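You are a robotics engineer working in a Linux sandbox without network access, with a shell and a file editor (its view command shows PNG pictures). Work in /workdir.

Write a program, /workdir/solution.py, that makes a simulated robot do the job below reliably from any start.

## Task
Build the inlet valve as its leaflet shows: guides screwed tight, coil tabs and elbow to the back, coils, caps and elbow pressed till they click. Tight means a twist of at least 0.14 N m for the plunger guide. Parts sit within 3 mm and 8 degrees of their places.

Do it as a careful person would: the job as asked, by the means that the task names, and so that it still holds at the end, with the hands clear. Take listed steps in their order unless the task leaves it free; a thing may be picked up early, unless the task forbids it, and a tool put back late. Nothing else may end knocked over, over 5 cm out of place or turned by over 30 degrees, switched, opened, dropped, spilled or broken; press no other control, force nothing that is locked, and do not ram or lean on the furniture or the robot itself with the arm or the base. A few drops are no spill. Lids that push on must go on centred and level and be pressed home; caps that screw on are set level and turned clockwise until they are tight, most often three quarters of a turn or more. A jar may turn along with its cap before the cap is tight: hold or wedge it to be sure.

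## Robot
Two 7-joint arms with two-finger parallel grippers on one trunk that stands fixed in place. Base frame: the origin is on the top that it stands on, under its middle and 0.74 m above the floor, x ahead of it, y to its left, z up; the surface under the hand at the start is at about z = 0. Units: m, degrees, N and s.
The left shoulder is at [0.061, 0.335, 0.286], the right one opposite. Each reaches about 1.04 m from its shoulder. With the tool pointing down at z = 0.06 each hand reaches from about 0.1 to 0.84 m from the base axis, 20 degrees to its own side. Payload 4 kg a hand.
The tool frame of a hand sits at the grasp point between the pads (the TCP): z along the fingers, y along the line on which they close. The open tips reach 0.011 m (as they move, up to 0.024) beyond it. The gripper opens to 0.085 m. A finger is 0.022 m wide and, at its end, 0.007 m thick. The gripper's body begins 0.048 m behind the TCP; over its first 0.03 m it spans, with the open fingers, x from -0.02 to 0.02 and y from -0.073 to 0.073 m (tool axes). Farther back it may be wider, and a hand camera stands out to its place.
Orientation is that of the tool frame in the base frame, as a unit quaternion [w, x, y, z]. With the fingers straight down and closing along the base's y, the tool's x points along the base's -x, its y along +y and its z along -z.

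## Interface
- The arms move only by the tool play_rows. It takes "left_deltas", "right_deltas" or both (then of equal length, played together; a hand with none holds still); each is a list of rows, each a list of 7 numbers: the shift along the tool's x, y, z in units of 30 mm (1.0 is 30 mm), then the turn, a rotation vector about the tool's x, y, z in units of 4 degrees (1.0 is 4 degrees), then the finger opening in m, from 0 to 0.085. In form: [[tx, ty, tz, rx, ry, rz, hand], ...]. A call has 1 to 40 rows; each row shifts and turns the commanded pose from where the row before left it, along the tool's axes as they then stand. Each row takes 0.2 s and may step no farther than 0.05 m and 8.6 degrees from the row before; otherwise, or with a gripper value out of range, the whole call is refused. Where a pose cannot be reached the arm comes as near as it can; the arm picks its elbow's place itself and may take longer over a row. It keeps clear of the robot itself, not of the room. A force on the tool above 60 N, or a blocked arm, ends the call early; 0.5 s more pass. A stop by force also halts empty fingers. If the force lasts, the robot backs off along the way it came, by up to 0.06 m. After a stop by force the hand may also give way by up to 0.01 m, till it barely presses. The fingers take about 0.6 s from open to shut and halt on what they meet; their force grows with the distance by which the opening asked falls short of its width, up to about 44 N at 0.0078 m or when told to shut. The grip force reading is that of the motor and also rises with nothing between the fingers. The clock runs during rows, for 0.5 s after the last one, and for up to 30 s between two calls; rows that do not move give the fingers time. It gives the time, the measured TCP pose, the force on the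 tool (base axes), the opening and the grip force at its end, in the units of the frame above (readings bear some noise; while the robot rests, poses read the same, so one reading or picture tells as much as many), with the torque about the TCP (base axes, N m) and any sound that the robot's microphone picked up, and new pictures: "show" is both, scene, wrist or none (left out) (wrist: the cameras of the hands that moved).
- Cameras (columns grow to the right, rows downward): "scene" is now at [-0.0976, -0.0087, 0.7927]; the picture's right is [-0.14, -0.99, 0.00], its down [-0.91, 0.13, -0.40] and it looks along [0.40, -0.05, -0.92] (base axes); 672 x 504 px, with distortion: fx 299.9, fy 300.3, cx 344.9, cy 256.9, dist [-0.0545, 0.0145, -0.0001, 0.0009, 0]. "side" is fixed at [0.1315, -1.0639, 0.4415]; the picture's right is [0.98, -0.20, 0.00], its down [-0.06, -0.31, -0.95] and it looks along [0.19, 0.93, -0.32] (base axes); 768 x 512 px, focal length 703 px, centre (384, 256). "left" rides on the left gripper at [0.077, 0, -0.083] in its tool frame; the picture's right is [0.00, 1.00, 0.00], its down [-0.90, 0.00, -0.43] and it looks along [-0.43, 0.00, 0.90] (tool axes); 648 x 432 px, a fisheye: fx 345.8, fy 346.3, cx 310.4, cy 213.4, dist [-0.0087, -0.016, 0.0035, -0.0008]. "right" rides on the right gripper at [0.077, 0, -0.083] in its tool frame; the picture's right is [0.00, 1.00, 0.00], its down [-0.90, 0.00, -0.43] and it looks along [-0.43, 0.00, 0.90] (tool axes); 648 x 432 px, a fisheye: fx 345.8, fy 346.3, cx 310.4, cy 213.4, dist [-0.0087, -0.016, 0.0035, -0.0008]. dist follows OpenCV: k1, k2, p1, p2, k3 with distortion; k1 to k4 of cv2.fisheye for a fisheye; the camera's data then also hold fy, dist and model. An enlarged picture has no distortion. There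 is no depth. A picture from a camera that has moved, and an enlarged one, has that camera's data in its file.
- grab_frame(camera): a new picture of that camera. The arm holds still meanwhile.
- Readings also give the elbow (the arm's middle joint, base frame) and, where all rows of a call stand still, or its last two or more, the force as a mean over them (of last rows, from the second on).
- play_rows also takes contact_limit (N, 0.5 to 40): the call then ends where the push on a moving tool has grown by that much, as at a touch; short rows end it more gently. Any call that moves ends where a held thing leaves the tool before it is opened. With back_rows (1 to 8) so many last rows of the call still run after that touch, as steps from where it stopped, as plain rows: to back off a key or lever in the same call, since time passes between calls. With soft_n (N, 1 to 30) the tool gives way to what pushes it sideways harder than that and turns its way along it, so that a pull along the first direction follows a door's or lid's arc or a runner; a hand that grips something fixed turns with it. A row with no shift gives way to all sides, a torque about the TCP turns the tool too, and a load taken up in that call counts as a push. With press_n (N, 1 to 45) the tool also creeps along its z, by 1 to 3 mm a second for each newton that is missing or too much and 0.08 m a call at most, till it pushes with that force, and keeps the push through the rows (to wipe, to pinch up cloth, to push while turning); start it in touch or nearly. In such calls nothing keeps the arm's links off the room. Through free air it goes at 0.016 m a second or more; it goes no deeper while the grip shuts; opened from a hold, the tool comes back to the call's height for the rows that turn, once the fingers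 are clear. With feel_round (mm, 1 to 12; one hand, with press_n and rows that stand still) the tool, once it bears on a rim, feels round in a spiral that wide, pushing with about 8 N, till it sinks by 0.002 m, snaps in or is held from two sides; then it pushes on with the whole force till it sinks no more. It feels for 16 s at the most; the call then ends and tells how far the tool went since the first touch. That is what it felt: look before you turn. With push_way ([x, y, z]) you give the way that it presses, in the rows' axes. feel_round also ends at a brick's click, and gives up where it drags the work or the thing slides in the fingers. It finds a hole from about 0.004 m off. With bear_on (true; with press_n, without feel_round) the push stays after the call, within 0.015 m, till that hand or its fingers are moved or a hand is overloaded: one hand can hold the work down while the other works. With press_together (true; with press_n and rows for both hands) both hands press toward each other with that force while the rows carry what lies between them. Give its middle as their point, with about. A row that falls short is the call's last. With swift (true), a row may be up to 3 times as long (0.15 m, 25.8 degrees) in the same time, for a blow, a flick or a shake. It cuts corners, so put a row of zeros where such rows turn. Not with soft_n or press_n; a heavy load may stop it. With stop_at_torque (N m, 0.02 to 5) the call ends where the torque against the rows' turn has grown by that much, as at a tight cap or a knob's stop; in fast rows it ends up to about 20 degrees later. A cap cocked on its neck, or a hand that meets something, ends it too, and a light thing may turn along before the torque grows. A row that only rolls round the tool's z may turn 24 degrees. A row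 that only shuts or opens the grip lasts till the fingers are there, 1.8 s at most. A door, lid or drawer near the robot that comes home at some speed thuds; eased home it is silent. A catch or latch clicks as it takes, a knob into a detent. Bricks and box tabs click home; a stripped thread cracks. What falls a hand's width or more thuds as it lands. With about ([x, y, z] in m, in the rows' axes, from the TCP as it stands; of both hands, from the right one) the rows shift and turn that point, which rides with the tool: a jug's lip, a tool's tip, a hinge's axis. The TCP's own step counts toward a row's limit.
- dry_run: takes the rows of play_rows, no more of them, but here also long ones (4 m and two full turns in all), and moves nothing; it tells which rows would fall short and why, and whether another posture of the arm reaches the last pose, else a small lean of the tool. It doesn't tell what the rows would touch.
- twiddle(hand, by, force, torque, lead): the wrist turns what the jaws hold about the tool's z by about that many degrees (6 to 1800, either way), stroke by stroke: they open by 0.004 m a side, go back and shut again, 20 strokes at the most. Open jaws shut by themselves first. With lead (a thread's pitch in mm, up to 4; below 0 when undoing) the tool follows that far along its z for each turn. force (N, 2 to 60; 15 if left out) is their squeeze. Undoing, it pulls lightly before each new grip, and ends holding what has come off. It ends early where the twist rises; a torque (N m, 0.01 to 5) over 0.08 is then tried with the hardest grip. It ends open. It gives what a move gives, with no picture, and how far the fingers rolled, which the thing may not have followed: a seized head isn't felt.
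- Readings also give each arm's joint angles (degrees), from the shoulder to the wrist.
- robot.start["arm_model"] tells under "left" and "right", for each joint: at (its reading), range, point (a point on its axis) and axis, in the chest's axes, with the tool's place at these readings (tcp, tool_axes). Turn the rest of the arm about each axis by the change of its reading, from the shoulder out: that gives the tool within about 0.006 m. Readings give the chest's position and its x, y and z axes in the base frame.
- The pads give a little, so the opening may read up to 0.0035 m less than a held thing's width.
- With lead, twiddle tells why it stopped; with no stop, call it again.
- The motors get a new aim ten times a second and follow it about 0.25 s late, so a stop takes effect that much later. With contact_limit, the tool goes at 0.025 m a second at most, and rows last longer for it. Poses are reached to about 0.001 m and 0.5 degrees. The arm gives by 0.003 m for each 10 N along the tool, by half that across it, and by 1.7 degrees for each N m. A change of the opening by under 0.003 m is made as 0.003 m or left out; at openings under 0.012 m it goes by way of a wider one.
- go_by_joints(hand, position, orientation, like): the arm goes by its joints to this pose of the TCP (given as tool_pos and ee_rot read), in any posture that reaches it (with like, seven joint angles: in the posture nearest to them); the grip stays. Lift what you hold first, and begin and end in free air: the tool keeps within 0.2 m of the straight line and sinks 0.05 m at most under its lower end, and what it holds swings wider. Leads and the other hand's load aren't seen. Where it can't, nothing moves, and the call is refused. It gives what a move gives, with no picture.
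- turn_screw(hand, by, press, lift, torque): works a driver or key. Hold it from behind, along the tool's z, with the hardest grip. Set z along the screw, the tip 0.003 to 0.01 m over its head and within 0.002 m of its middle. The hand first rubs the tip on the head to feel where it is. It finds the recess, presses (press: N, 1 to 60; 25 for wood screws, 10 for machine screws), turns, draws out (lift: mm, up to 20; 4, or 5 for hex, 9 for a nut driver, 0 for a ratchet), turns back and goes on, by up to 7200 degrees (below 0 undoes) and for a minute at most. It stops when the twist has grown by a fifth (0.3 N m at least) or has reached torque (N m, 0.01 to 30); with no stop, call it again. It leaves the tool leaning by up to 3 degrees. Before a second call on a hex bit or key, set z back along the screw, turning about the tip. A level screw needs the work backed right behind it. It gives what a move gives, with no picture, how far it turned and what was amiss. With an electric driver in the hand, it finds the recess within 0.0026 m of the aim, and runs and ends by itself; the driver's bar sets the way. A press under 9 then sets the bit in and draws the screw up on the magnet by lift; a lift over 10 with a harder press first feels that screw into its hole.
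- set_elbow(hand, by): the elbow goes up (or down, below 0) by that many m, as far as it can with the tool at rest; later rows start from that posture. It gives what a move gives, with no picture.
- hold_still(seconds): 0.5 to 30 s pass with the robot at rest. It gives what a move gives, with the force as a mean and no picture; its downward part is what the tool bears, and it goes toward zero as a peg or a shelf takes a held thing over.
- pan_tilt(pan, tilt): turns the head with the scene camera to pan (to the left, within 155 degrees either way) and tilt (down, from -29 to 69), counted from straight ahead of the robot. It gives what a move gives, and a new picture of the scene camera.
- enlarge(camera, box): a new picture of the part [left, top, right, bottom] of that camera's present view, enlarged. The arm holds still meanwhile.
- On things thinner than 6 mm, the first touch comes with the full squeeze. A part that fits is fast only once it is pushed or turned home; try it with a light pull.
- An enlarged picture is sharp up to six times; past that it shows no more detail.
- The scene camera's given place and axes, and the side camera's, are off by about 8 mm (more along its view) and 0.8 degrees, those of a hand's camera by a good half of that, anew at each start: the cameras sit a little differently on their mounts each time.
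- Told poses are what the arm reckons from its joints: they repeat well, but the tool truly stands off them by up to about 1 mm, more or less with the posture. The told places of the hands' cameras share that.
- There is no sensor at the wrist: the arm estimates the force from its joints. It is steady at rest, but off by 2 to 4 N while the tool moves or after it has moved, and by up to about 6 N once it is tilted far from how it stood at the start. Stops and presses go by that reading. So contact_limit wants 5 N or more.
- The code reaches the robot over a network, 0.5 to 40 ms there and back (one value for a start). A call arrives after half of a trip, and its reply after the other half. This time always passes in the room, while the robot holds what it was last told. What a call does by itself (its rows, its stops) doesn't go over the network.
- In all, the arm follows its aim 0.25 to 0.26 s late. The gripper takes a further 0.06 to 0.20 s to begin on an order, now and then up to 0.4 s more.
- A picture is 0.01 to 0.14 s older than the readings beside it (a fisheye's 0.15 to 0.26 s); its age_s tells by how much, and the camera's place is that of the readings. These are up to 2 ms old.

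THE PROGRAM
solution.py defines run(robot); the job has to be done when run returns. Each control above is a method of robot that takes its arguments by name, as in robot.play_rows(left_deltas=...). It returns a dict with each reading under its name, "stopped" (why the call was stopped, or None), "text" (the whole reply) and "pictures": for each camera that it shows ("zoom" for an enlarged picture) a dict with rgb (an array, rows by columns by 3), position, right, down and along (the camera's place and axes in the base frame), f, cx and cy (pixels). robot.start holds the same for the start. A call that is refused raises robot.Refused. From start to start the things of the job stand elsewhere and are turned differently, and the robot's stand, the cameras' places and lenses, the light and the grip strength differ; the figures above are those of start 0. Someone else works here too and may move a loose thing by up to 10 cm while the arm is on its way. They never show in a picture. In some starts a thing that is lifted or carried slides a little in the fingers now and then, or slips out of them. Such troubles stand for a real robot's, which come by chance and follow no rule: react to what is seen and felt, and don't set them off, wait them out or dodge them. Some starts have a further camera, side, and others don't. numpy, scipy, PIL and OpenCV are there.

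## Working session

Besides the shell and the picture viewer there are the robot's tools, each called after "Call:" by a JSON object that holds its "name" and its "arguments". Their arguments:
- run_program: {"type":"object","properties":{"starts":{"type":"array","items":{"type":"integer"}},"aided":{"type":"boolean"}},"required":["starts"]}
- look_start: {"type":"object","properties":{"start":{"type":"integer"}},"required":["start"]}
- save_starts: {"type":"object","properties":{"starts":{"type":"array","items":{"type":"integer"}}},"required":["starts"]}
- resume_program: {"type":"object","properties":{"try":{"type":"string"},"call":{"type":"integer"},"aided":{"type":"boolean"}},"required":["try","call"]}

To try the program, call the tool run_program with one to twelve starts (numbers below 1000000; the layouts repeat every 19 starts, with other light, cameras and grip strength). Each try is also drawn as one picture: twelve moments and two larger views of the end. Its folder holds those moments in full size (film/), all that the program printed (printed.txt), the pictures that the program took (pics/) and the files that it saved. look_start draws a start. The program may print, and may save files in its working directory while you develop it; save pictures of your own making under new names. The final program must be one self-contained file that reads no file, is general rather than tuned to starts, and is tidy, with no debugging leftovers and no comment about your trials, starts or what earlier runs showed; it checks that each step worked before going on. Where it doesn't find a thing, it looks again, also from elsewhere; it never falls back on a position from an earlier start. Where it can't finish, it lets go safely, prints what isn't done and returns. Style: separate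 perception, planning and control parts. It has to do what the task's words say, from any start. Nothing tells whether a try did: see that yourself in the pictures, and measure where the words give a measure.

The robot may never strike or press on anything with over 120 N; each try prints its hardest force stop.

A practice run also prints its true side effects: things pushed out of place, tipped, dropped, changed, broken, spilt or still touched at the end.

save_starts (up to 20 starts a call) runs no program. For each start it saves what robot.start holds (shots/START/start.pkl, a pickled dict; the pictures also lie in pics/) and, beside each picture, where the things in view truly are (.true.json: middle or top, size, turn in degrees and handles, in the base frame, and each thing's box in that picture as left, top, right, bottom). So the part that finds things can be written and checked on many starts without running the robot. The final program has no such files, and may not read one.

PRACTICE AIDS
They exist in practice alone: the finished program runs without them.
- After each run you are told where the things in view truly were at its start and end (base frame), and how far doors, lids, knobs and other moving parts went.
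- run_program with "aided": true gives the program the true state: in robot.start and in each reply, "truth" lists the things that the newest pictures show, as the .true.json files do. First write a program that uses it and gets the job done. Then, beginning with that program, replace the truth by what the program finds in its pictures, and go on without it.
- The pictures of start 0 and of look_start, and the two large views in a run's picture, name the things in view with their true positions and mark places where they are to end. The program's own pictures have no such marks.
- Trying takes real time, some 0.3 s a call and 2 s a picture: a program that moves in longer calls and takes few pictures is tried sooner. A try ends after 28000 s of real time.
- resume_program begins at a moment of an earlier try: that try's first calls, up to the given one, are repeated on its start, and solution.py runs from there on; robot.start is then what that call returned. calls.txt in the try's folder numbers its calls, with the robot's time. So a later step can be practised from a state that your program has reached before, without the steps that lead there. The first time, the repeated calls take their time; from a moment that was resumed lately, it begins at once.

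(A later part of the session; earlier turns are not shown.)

View /workdir/pics/a.png

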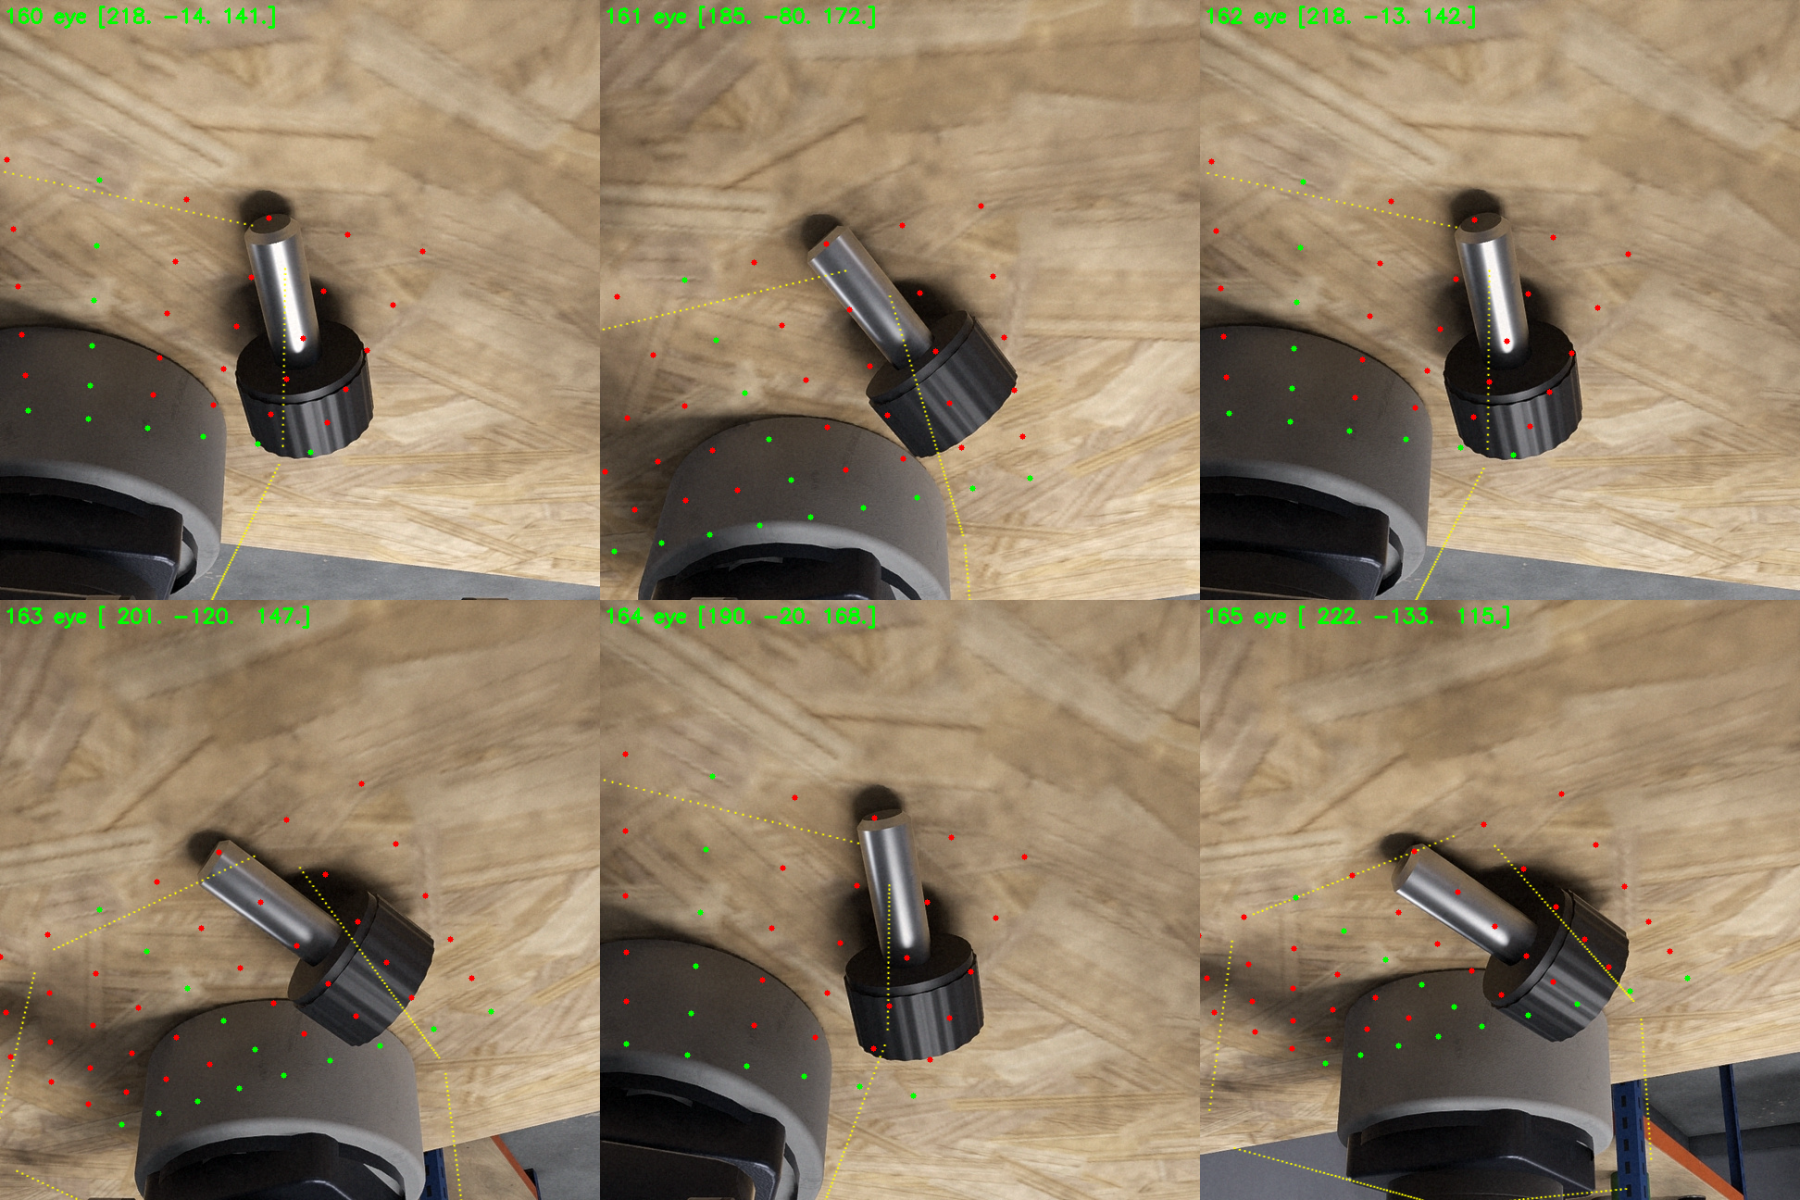

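```bash
cd /workdir && ls && wc -l src/* && grep -n "FEET\|ROBOT" src/*
```

```text
build.sh
dev
exp
lg.sh
lib.py
lm.py
log.txt
mont.py
pics
pr.sh
runs
shots
solution.py
src
src_024
src_028
src_033
src_035
src_036
src_039
src_041
start0
    17 src/0_head.py
   359 src/a_geometry.py
   237 src/b_catalogue.py
   115 src/b_world.py
   162 src/c_views.py
   121 src/d_finding.py
   223 src/d_spotting.py
   168 src/d_studying.py
    94 src/e_kinematics.py
   107 src/f_planning.py
   287 src/f_plans.py
   207 src/g_control.py
   181 src/h_scouting.py
   216 src/i_handling.py
   136 src/j_job.py
  2630 total
src/b_catalogue.py:152:FEET = Model([Block((-50, -50, -20), (85, 50, 60), rounding=10), Block((-50, -40, 0), (40, 40, 900), rounding=30),
src/b_catalogue.py:154:ROBOT = {side: Model([*FEET.solids, Block((-60, -50, 0), (50, 50, 900), rounding=40),
src/b_world.py:110:        return [*self.fixtures, (ROBOT[side], np.eye(4)), *(thing.body for thing in self.things)]
src/d_studying.py:10:    for body in (*view.blinds, *bench.fixtures, (FEET, np.eye(4)), *(thing.body for thing in bench.fixed)):
src/f_planning.py:96:                and keeps_clear(cloud, poses, [(ROBOT[arm.side], np.eye(4))], -leeway)):
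```

```bash
cd /workdir && cat src/0_head.py src/a_geometry.py src/b_catalogue.py
```

```text
"""Builds the inlet valve as its leaflet shows.

The hand cameras find the valve and the parts by fitting models to their pictures. Each part is
taken, turned over or stood up if need be, set in, fastened and checked before the next one.
After a setback the hands are cleared and things are looked at anew.
"""

import contextlib
import copy
import dataclasses
import functools
import itertools

import cv2
import numpy as np
from scipy.optimize import least_squares
from scipy.spatial.transform import Rotation


# ======================================================================================
# Geometry: rigid frames (4 x 4 matrices, metres) and the solids that models are made of
# ======================================================================================

MM = 0.001
UP = np.array([0.0, 0.0, 1.0])


def unit(v):
    v = np.asarray(v, float)
    return v / np.maximum(np.linalg.norm(v, axis=-1, keepdims=True), 1e-12)


def frame(rotation=None, position=(0.0, 0.0, 0.0)):
    result = np.eye(4)
    if rotation is not None:
        result[:3, :3] = rotation
    result[:3, 3] = position
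    return result


def shift(x=0.0, y=0.0, z=0.0):
    return frame(None, (x, y, z))


def turn(axis, degrees):
    """A turn about 'x', 'y', 'z' or a vector."""
    axis = np.eye(3)["xyz".index(axis)] if isinstance(axis, str) else unit(axis)
    return frame(Rotation.from_rotvec(axis * np.radians(degrees)).as_matrix())


def turns(axis, degrees):
    """A stack of frames, turned about 'x', 'y' or 'z' by each of the angles."""
    angles = np.radians(np.asarray(degrees, float))
    first, second = ("xyz".index(axis) + 1) % 3, ("xyz".index(axis) + 2) % 3
    result = np.tile(np.eye(4), angles.shape + (1, 1))
    result[..., first, first] = result[..., second, second] = np.cos(angles)
    result[..., second, first], result[..., first, second] = np.sin(angles), -np.sin(angles)
    return result


def shifts(vectors):
    """A stack of frames, shifted by each of the vectors."""
    result = np.tile(np.eye(4), np.shape(vectors)[:-1] + (1, 1))
    result[..., :3, 3] = vectors
    return result


def raised(poses, height):
    return shift(z=height) @ poses


def turn_onto(a, b):
    """The shortest turn that takes direction a to direction b."""
    axis = np.cross(a, b)
    if np.linalg.norm(axis) < 1e-9:
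        axis = np.cross(a, (0.3, 0.5, 0.8))
    return turn(axis, angle_between(a, b))


def angle_between(a, b):
    return np.degrees(np.arccos(np.clip(np.sum(unit(a) * unit(b), axis=-1), -1.0, 1.0)))


def wrapped(degrees):
    return (degrees + 180.0) % 360.0 - 180.0


def heading(pose):
    """The direction of a frame's x axis as seen from above, in degrees."""
    return np.degrees(np.arctan2(pose[..., 1, 0], pose[..., 0, 0]))


def uphill(pose):
    """The direction about a frame's own z axis that points most nearly up, in degrees."""
    return np.degrees(np.arctan2(pose[2, 1], pose[2, 0]))


def inverse(pose):
    return np.linalg.inv(pose)


def carry(pose, points):
    """Points taken through one frame, or through each of a stack of frames."""
    moved = points @ np.swapaxes(pose[..., :3, :3], -1, -2)
    return moved + (pose[:3, 3] if pose.ndim == 2 else pose[..., None, :3, 3])


def small_move(vector):
    """The frame for three shifts and a rotation vector."""
    return frame(Rotation.from_rotvec(vector[3:]).as_matrix(), vector[:3])


def move_between(a, b):
    """The shifts and the rotation vector that lead from frame a to frame b, in a's axes."""
    step = inverse(a) @ b
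    return np.concatenate([step[:3, 3], Rotation.from_matrix(step[:3, :3]).as_rotvec()])


def apart(a, b):
    """The distance and the angle in degrees between two frames."""
    move = move_between(a, b)
    return np.linalg.norm(move[:3]), np.degrees(np.linalg.norm(move[3:]))


def between(a, b, share):
    """The frame that lies a share of the straight way from a to b."""
    return a @ small_move(move_between(a, b) * share)


def ramp(value, zero, one):
    """Runs from 0 to 1 as the value goes from the one mark to the other."""
    return np.clip((value - zero) / (one - zero), 0.0, 1.0)


def spaced(low, high, step):
    """The middles of equal cells, none longer than step, between two values."""
    count = max(1, int(np.ceil(abs(high - low) / step)))
    return low + (np.arange(count) + 0.5) * (high - low) / count


class Turned:
    """A solid of revolution about the z axis.

    The outline is a closed loop of (radius, height) in mm that runs outward along the bottom
    and up the outside. A word among the corners names the paint of the stretches that follow.
    """

    CELL = 0.1 * MM

    def __init__(self, *outline):
        corners, self.paints, paint = [], [], "plain"
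        for item in outline:
            if isinstance(item, str):
                paint = item
            else:
                corners.append(item)
                self.paints.append(paint)
        self.corners = np.array(corners, float) * MM
        self.floor = self.corners[:, 1].min() - 2 * MM
        loop = np.vstack([self.corners, self.corners * (-1, 1)]) - (0.0, self.floor)
        middle = int((loop[:, 0].max() + 2 * MM) / self.CELL)
        mask = np.zeros((int((loop[:, 1].max() + 2 * MM) / self.CELL), 2 * middle + 1), np.uint8)
        for half in np.split(loop, 2):
            cv2.fillPoly(mask, [np.rint(half / self.CELL + (middle, 0)).astype(np.int32)], 1)
        field = cv2.distanceTransform(1 - mask, cv2.DIST_L2, 5) - cv2.distanceTransform(mask, cv2.DIST_L2, 5)
        self.field = field[:, middle:] * self.CELL

    def stretches(self):
        for i, paint in enumerate(self.paints):
            a, b = self.corners[i], self.corners[(i + 1) % len(self.paints)]
            if max(a[0], b[0]) > 0:
                yield a, b, unit((b[1] - a[1], a[0] - b[0])), paint

    def distance(self, points):
        row = (points[..., 2] - self.floor) / self.CELL
        column = np.hypot(points[..., 0], points[..., 1]) / self.CELL
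        rows, columns = self.field.shape
        near_row, near_column = np.clip(row, 0, rows - 1), np.minimum(column, columns - 1)
        beyond = np.hypot(row - near_row, column - near_column) * self.CELL
        return self.field[(near_row + 0.5).astype(int), (near_column + 0.5).astype(int)] + beyond

    def lines(self, eye, step):
        """Points, with directions, on the creases and on the outline as seen from the eye."""
        points, directions = [], []
        for radius, height in self.corners[self.corners[:, 0] > 0]:
            around = spaced(0, 2 * np.pi, step / radius)
            c, s = np.cos(around), np.sin(around)
            points.append(np.stack([radius * c, radius * s, np.full_like(c, height)], 1))
            directions.append(np.stack([-s, c, 0 * c], 1))
        for a, b, normal, _ in self.stretches():
            reach = normal[0] * np.hypot(eye[0], eye[1])
            offset = normal[0] * a[0] + normal[1] * (a[1] - eye[2])
            if normal[0] < 0.1 or abs(offset) >= reach:
                continue
            along = a + spaced(0, 1, step / np.linalg.norm(b - a))[:, None] * (b - a)
            for side in (-1, 1):
                around = np.arctan2(eye[1], eye[0]) + side * np.arccos(offset / reach)
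                lift = np.array([[np.cos(around), np.sin(around), 0], [0, 0, 1]])
                points.append(along @ lift)
                directions.append(np.tile(unit((b - a) @ lift), (len(along), 1)))
        return np.vstack(points), np.vstack(directions)

    def lattice(self, step):
        """Points round each of its corners."""
        around = spaced(0, 2 * np.pi, min(step / self.corners[:, 0].max(), 0.4))
        return np.array([(radius * np.cos(a), radius * np.sin(a), z) for radius, z in self.corners for a in around])

    def skin(self, step):
        """Patches of the surface: (points, normals scaled by their area, paint)."""
        for a, b, normal, paint in self.stretches():
            length = np.linalg.norm(b - a)
            shares = spaced(0, 1, step / length)
            for radius, height in a + shares[:, None] * (b - a):
                around = spaced(0, 2 * np.pi, step / radius) + height / step
                c, s, one = np.cos(around), np.sin(around), np.ones(len(around))
                area = length / len(shares) * 2 * np.pi * radius / len(around)
                points = np.stack([radius * c, radius * s, height * one], 1)
                normals = np.stack([normal[0] * c, normal[0] * s, normal[1] * one], 1)
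                yield points, area * normals, paint


class Block:
    """A box between two corners (mm), with its edges rounded by a radius."""

    def __init__(self, low, high, paint="plain", rounding=0.0):
        low, high = np.array(low, float) * MM, np.array(high, float) * MM
        self.middle, self.half = (low + high) / 2, np.abs(high - low) / 2
        self.paint, self.rounding = paint, rounding * MM

    def distance(self, points):
        out = np.abs(points - self.middle) - self.half + self.rounding
        return np.linalg.norm(np.maximum(out, 0), axis=-1) + np.minimum(out.max(-1), 0) - self.rounding

    def lines(self, eye, step):
        points, directions = [np.zeros((0, 3))], [np.zeros((0, 3))]
        core = self.half - self.rounding
        for axis, first, second in itertools.product(range(3), (-1, 1), (-1, 1)):
            direction, corner = np.eye(3)[axis], np.roll((0, first, second), axis)
            anchor = self.middle + corner * core
            bulge = unit(np.cross(direction, eye - anchor))
            bulge *= 1 if bulge @ corner > 0 else -1
            if np.any(bulge * corner < 0):
                if self.rounding > 1 * MM:
                    continue
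                bulge = unit(corner)
            along = spaced(-core[axis], core[axis], step)
            points.append(anchor + self.rounding * bulge + along[:, None] * direction)
            directions.append(np.tile(direction, (len(along), 1)))
        return np.vstack(points), np.vstack(directions)

    def lattice(self, step):
        """Points all over the surface, with its edges and corners among them."""
        ranges = [np.linspace(-1, 1, int(np.ceil(2 * h / step)) + 1) for h in self.half]
        points = np.array(list(itertools.product(*ranges)))
        points = points[np.abs(points).max(1) == 1] * self.half
        core = np.clip(points, self.rounding - self.half, self.half - self.rounding)
        return self.middle + core + self.rounding * unit(points - core)

    def skin(self, step):
        for axis, side in itertools.product(range(3), (-1, 1)):
            ranges = [spaced(-h, h, step) for h in self.half]
            ranges[axis] = [side * self.half[axis]]
            points = np.array(list(itertools.product(*ranges))) + self.middle
            area = 4 * np.prod(self.half) / self.half[axis] / len(points)
            yield points, np.tile(side * area * np.eye(3)[axis], (len(points), 1)), self.paint


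class Placed:
    """A solid moved to another place."""

    def __init__(self, solid, place):
        self.solid, self.place, self.from_owner = solid, place, inverse(place)

    def distance(self, points):
        return self.solid.distance(carry(self.from_owner, points))

    def lines(self, eye, step):
        points, directions = self.solid.lines(carry(self.from_owner, eye), step)
        return carry(self.place, points), directions @ self.place[:3, :3].T

    def lattice(self, step):
        return carry(self.place, self.solid.lattice(step))

    def skin(self, step):
        for points, normals, paint in self.solid.skin(step):
            yield carry(self.place, points), normals @ self.place[:3, :3].T, paint


class Cloud:
    """Points in small clusters, each with a ball round it."""

    def __init__(self, points):
        groups = [points]
        while len(groups[0]) > 32:
            groups = [half for group in groups
                      for half in np.array_split(group[np.argsort(group[:, np.ptp(group, axis=0).argmax()])], 2)]
        self.points = np.array([np.resize(group, groups[0].shape) for group in groups])
        self.middles = (self.points.min(1) + self.points.max(1)) / 2
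        self.radii = np.linalg.norm(self.points - self.middles[:, None], axis=-1).max(1)

    def lowest(self, poses):
        return (poses[..., 2, :3] @ self.points.reshape(-1, 3).T).min(-1) + poses[..., 2, 3]

    def clearance(self, poses, obstacles, enough=15 * MM):
        """For each pose of the cloud, its least distance from any (model, pose), up to what is enough."""
        gaps = np.full(len(poses), enough)
        for model, pose in obstacles:
            local = inverse(pose) @ poses
            middles = carry(local, self.middles)
            which, cluster = np.nonzero(np.linalg.norm(middles - model.bounds[0], axis=-1) - self.radii
                                        < model.bounds[1] + enough)
            for solid in model.solids if len(which) else ():
                near = solid.distance(middles[which, cluster]) - self.radii[cluster] < gaps[which] + 2 * MM
                points = carry(local[which[near]], self.points[cluster[near]])
                np.minimum.at(gaps, which[near], solid.distance(points).min(1))
        return gaps


class Model:
    """A rigid thing made of solids."""

    def __init__(self, solids, step=1.5 * MM, floor=None):
        self.solids, self.step = [*solids, floor] if floor else solids, step
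        self.floor = floor      # one more solid, on which other things may lie

    def lattices(self):
        return [solid.lattice(max(self.step, 20 * MM)) for solid in self.solids if solid is not self.floor]

    def bounds(self):
        """The middle and the radius of a ball round the whole of it."""
        points = self.skin(2 * self.step)[0]
        middle = (points.min(0) + points.max(0)) / 2
        return middle, np.linalg.norm(points - middle, axis=1).max() + self.step

    def distance(self, points):
        return np.min([solid.distance(points) for solid in self.solids], axis=0)

    def lowest(self, pose):
        return carry(pose, np.vstack(self.lattices))[:, 2].min()

    def hides(self, points, eye):
        """Whether this thing stands between each point and the eye (both in its own frame)."""
        middle, radius = self.bounds
        rays = unit(eye - points)
        nearest = np.sum((middle - points) * rays, axis=1)
        depth = np.sqrt(np.maximum(radius ** 2 - np.sum((middle - points) ** 2, axis=1) + nearest ** 2, 0))
        travelled = np.maximum(nearest - depth, 0.6 * MM)
        end = np.minimum(nearest + depth, np.linalg.norm(eye - points, axis=1))
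        hidden = np.zeros(len(points), bool)
        going = np.flatnonzero(travelled < end)
        for _ in range(40):
            if not len(going):
                break
            gap = self.distance(points[going] + travelled[going, None] * rays[going])
            hidden[going] = gap < -0.2 * MM
            travelled[going] += np.maximum(gap, 0.7 * MM)
            going = going[~hidden[going] & (travelled[going] < end[going])]
        return hidden

    def lines(self, eye):
        """The points of its edges that can be seen from the eye, with their directions."""
        found = [solid.lines(eye, self.step) for solid in self.solids]
        points, directions = (np.vstack(column) for column in zip(*found))
        seen = ~self.hides(points, eye)
        return points[seen], directions[seen]

    @functools.lru_cache(maxsize=None)
    def skin(self, step):
        """Points, area-scaled normals and paints of the outer surface."""
        patches = [patch for solid in self.solids for patch in solid.skin(step)]
        points, normals = (np.vstack([patch[i] for patch in patches]) for i in (0, 1))
        paints = np.concatenate([[patch[2]] * len(patch[0]) for patch in patches])
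        outside = self.distance(points + 0.4 * MM * unit(normals)) > 0.1 * MM
        return points[outside], normals[outside], paints[outside]


# ======================================================================================
# Catalogue: the shapes of the parts, the valve, the board and the hand (sizes in mm)
# ======================================================================================

@dataclasses.dataclass(eq=False)
class Hold:
    """Where the pads may pinch a part: between them lie the contact points, in its own frame."""

    width: float
    contacts: np.ndarray
    closing: tuple              # the line on which they close; None for any across the z axis
    cost: float


def along_axis(width, low, high, cost=0):
    return Hold(width * MM, np.outer(spaced(low, high, 1.0), UP) * MM, None, cost)


def across_faces(width, middle, radius, closing, cost=0):
    ring = [(radius * np.cos(a), radius * np.sin(a), 0) for a in spaced(0, 2 * np.pi, 0.5)]
    return Hold(width * MM, (carry(turn_onto(UP, closing), np.array(ring)) + middle) * MM, closing, cost)


@dataclasses.dataclass(eq=False)
class Kind:
    """A sort of thing. Its own z axis points up when it sits in the valve."""

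    name: str
    model: Model
    colour: str                 # the paint that gives it away in a picture
    rests: tuple = ((0, 0),)    # how it may lie, handiest first: (tilt about y, after a spin about z)
    holds: tuple = ()
    round: bool = True          # whether a spin about z leaves it as it was
    height: float = 0.0
    delicate: bool = False
    reversible: bool = False    # whether its two ends are alike
    righting: float = 0.0       # the tilt from which it falls back upright by itself
    press_opening: float = 0.0  # the opening at which both finger tips bear on its top
    side_width: float = 0.0     # how wide it is along y, if it has to face a certain way
    unsteady: float = 0.0       # what it costs to stand it up on the board
    least_share: float = 0.0    # how much of it has to show to tell it from a shadow
    smooth: bool = False        # whether its bare flank is needed to tell it from print

    @property
    def flip(self):
        return shift(z=self.height) @ turn("y", 180)


def coil_kind(colour):
    pins = [Block((23, y - 0.4, 16.4), (32, y + 0.4, 22.6)) for y in (-4.5, 4.5)]
    body = Turned("steel", (8.3, 0), (16, 0), (16, 2), colour, (15.7, 2.01), "steel", (15.7, 30), (16, 30.01),
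                  (16, 32), "shade", (6.9, 32), "steel", (6.9, 1.4))
    model = Model([body, Block((12, -8.8, 12), (23.3, 8.8, 27.1), colour, 0.7), *pins])
    rests = ((0, 0), (90, 180), (90, -120), (90, 120), *itertools.product((90, 45, 135), (-75, 75)), (45, 0),
             (45, 180), (180, 0))
    holds = along_axis(32, 0, 32), across_faces(32, (0, 0, 16), 9.5, (0, 0, 1), 1)
    return Kind(f"{colour} coil", model, colour, rests, holds, False, 32 * MM, press_opening=18 * MM,
                side_width=32 * MM)


def cap_kind(colour):
    model = Model([Turned(colour, (13.7, 0), (16.25, 0), (16.25, 32), (15.4, 33), (0, 33), (0, 31), (13.7, 31))])
    rests = ((0, 0), (90, 0), (25, 0), (155, 0), (180, 0))
    return Kind(f"{colour} cap", model, colour, rests, (along_axis(32.5, 0, 32),), height=33 * MM)


def elbow_kind():
    barbs = [corner for z in (14.95, 20.7, 26.45) for corner in ((5.4, z), (6.3, z + 0.01))]
    model = Model([Block((-9, -9, 12), (9, 9, 34), "yellow", 2.7),
                   Turned("yellow", (0, 0), (4.7, 0), (6, 1.3), (6, 13), (0, 13)),
                   Placed(Turned("yellow", (0, 8), (5.4, 8), *barbs, (5.4, 32.2), (0, 32.2)),
                          shift(z=25 * MM) @ turn("y", 90))])
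    holds = (across_faces(41.2, (11.6, 0, 25), 4, (1, 0, 0)), across_faces(18, (0, 0, 27), 4, (0, 1, 0), 1),
             across_faces(34, (0, 0, 17), 3.5, (0, 0, 1), 2))
    rests = ((90, 90), (90, -90), (90, 180), (180, 0), (35, 0))
    return Kind("elbow", model, "yellow", rests, holds, False, 34 * MM, side_width=18 * MM)


ELBOW = elbow_kind()
DIAPHRAGM = Kind(
    "diaphragm",
    Model([Turned("black", (0, 0), (10.05, 0), (10.85, 0.8), (10.85, 3), "white", (6.9, 3), (6.9, 15), (5.3, 15),
                  "shade", (4.2, 13.9), (4.2, 7), (0, 7))], MM),
    "black", ((0, 0), (108, 0), (25, 0), (47, 0), (75, 0), (180, 0)),
    (along_axis(13.8, 4, 15), along_axis(21.7, 0, 3, 7)), height=15 * MM, delicate=True, righting=35, least_share=0.3)
PLUNGER = Kind(
    "plunger", Model([Turned("steel", (0, 0), (3, 0), (4, 1), (4, 29), (3, 30), (0, 30))], MM),
    "steel", ((0, 0), (90, 0)), (along_axis(8, 1, 29),), height=30 * MM, reversible=True, unsteady=4, smooth=True)
GUIDE = Kind(
    "guide",
    Model([Turned("black", (15.1, 0), (17.4, 0), (17.4, 18.7), (16.8, 18.71), (16.8, 21.2), "steel", (6.55, 21.2),
                  (6.55, 56.2), (4.75, 58), "black", (0, 58), (0, 19), (15.1, 19))]),
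    "black", ((0, 0), (106, 0), (25, 0), (85, 0), (126, 0)),
    (along_axis(13.1, 23, 56), along_axis(35.4, 0, 19, 1)), height=58 * MM)
SCREEN = Kind(
    "screen",
    Model([Turned("green", (0, 0), (7.8, 0), (9, 1.2), (9, 6), (12.3, 6), (12.3, 8.6), "steel", (7.5, 8.6),
                  (7.4, 18), (5.1, 20), (0, 20))], MM),
    "green", ((0, 0), (60, 0), (118, 0), (30, 0), (180, 0)), (along_axis(15, 9.5, 18), along_axis(24.6, 6, 8.6, 7)),
    height=20 * MM, delicate=True, righting=20)
COILS = {colour: coil_kind(colour) for colour in ("red", "blue")}
CAPS = {colour: cap_kind(colour) for colour in ("red", "blue")}
LOOSE_KINDS = [ELBOW, *COILS.values(), *CAPS.values(), SCREEN, GUIDE, DIAPHRAGM, PLUNGER]

# The valve's frame: on the board under its middle, x to the back, y to the hot side.
SIDES = {"red": 34, "blue": -34}
SEAT_X, INLET_X, OUTLET_X = 16, -32, 48
PLATE_HALF, PLATE_TOP = np.array([65, 71]) * MM, 14 * MM
THREAD_PITCH = 1.5 * MM
TIGHT = 0.14                    # N m


def valve_kind():
    def at(x, y, *outline):
        return Placed(Turned(*outline), shift(x * MM, y * MM))

    def socket(foot, top, outer, inner, floor, chamfer):
        return ("white", (0, foot), (outer, foot), (outer, top), (inner + chamfer, top), "shade",
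                (inner, top - chamfer), (inner, floor), (0, floor))

    solids = [Block((-3, -54, 14), (35, 54, 33), "white", 2.5), Block((33, -11, 14), (60, 11, 23), "white", 1.5),
              at(OUTLET_X, 0, *socket(22, 37, 10.55, 6.15, 23, 1.2))]
    for colour, y in SIDES.items():
        solids += [at(SEAT_X, y, *socket(32, 46, 14.1, 11.4, 40.4, 1)),
                   at(INLET_X, y, *socket(23, 41, 13.25, 9.25, 27, 1)),
                   at(INLET_X, y, colour, (0, 14), (16.45, 14), (16.45, 24), (0, 24)),
                   at(SEAT_X, np.sign(y) * 62, (0, 14), (3.8, 14), (3.8, 15.2), (3, 16), (0, 16)),
                   Block((-18, y - 7.8, 14), (-1, y + 7.8, 23.8), "white", 1.5),
                   Block((-62.3, y - 15, 14), (-51.5, y + 15, 14.3), colour)]
    return Kind("valve", Model(solids, 2 * MM, Block((-65, -71, 0), (65, 71, 14))), "red", round=False)


VALVE = valve_kind()

# The board's frame: on the table under its middle. It has two rails and three ring holders.
# The leaflet stands behind it, before the wall.
BOARD_TOP, RAIL_WIDTH = 11 * MM, 12 * MM
BOARD_HALF = np.array([160, 370]) * MM
BOARD = Model([Block((-160, 358, 0), (160, 370, 33)), Block((-160, -370, 0), (160, -358, 33))], 4 * MM,
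              Block((-160, -370, 0), (160, 370, 11)))
HOLDERS = [(Kind("holder", Model([Turned((bore, 0), (bore + 4, 0), (bore + 4, height), (bore, height))], MM), "plain"),
            shift(x * MM, y * MM, BOARD_TOP))
           for bore, height, x, y in ((6.8, 14, 20, 140), (4.7, 8, -50, 185), (4.7, 8, -115, -125))]
ROOM = Model([Block((168, -900, 0), (600, 900, 120)), Block((215, -900, 0), (600, 900, 280)),
              Block((370, -900, 0), (600, 900, 900)), Block((-500, 690, 0), (600, 900, 900))], 0.1,
             Block((-500, -900, -200), (600, 900, 0)))

# What each arm has to keep off, in the base frame: the head's pole, both arms' feet, the other arm at rest.
OUTWARD = {"left": 1, "right": -1}
FEET = Model([Block((-50, -50, -20), (85, 50, 60), rounding=10), Block((-50, -40, 0), (40, 40, 900), rounding=30),
              *(Block((12, y - 48, -50), (108, y + 48, 340), rounding=47) for y in (-330, 330))], 0.05)
ROBOT = {side: Model([*FEET.solids, Block((-60, -50, 0), (50, 50, 900), rounding=40),
                      Block((0, -sign * 270, -50), (120, -sign * 390, 360), rounding=59),
                      Block((-8, -sign * 262, 200), (133, -sign * 408, 780), rounding=68),
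                      Block((240, -sign * 360, 445), (460, -sign * 580, 900), rounding=70)], 0.05)
         for side, sign in OUTWARD.items()}


@dataclasses.dataclass(eq=False)
class Step:
    """One part of the leaflet: where the part ends in the valve, and how it gets there."""

    kind: Kind
    where: str
    home: np.ndarray
    clear: float                # how far above its home it is free of all that it goes over or into
    entry: float                # how far above its home the close fit begins
    proud: float                # how far above its home it may stay when it is only set in
    lean: float                 # how far the hand may lean from upright to set it in
    fastening: str              # None, "click" or "screw"

    def __str__(self):
        return f"{self.kind.name} ({self.where})"


def leaflet():
    def step(kind, where, place, heights, lean, fastening=None):
        return Step(kind, where, shifts(np.array(place) * MM), *np.array(heights) * MM, lean, fastening)

    def pair(kinds, where, x, z, *rest):
        return [step(kinds[colour] if isinstance(kinds, dict) else kinds, f"{colour} {where}", (x, y, z), *rest)
                for colour, y in SIDES.items()]

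    return [step(ELBOW, "outlet", (OUTLET_X, 0, 25), (12, 12, 7), 65, "click"),
            *pair(DIAPHRAGM, "seat", SEAT_X, 40.4, (6, 6, 1.5), 85),
            *pair(PLUNGER, "seat", SEAT_X, 47.4, (8, 8, 1.5), 70),
            *pair(GUIDE, "seat", SEAT_X, 37.8, (40, 21, 6.5), 0, "screw"),
            *pair(COILS, "seat", SEAT_X, 59.2, (37, 37, 6), 0, "click"),
            *pair(SCREEN, "inlet", INLET_X, 34.3, (7, 7, 1.5), 85),
            *pair(CAPS, "inlet", INLET_X, 24.2, (30, 19, 7), 0, "click")]


LEAFLET = leaflet()


def covered(step, fitted):
    """Whether the part of a later step sits over that of this one."""
    return any(other.where == step.where for other in LEAFLET[LEAFLET.index(step) + 1:] if other in fitted)


@functools.lru_cache(maxsize=None)
def valve_with(steps):
    """The valve with the parts of these steps at home in it."""
    bare = [solid for solid in VALVE.model.solids if solid is not VALVE.model.floor]
    parts = [Placed(solid, step.home) for step in steps for solid in step.kind.model.solids]
    return dataclasses.replace(VALVE, model=Model(bare + parts, VALVE.model.step, VALVE.model.floor))


# The hand, in its tool frame.
PAD_HALF_WIDTH = 11 * MM
FULL_OPENING = 85 * MM
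ARM_GIVE = 0.3 * MM             # for each newton along the tool
TOOL_DOWN = frame(np.diag([-1.0, 1.0, -1.0]))
CAMERA_ON_TOOL = frame(np.array([[0, -0.9026, -0.4305], [1, 0, 0], [0, -0.4305, 0.9026]]), (0.077, 0, -0.083))


def tip_reach(opening):
    """How far the finger tips lie beyond the tool's point."""
    return np.interp(opening / MM, (0, 14, 24, 36, 45, 56, 85), (23.6, 24, 23.6, 22.5, 21.5, 19.5, 11)) * MM


@functools.lru_cache(maxsize=None)
def hand_shape(opening_mm):
    """The fingers as a model, and points all over the hand and the wrist."""
    gap, tip = opening_mm / 2, tip_reach(opening_mm * MM) / MM
    fingers = [(Block((-x, side * inner, low), (x, side * outer, high)), step) for side in (-1, 1)
               for x, inner, outer, low, high, step in (
                   (11, gap, gap + 7, tip - 6, tip, 3), (11, gap, gap + 13, tip - 38, tip - 6, 5),
                   (19, max(gap - 8, 1), gap + 28, tip - 58, tip - 38, 8))]
    reach = max(gap + 28, 64)
    body = [(Block((-20, -reach, -85), (20, reach, tip - 58)), 10), (Block((-55, -18, -118), (-20, 18, -82)), 12),
            (Block((62, -15, -115), (98, 15, -81)), 12), (Block((35, -47, -163), (80, 47, -140)), 12),
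            (Block((-38, -38, -220), (38, 38, -85)), 10), (Block((-48, -48, -355), (48, 48, -220)), 11)]
    points = np.vstack([block.lattice(step * MM) for block, step in fingers + body])
    return Model([block for block, _ in fingers]), points
```

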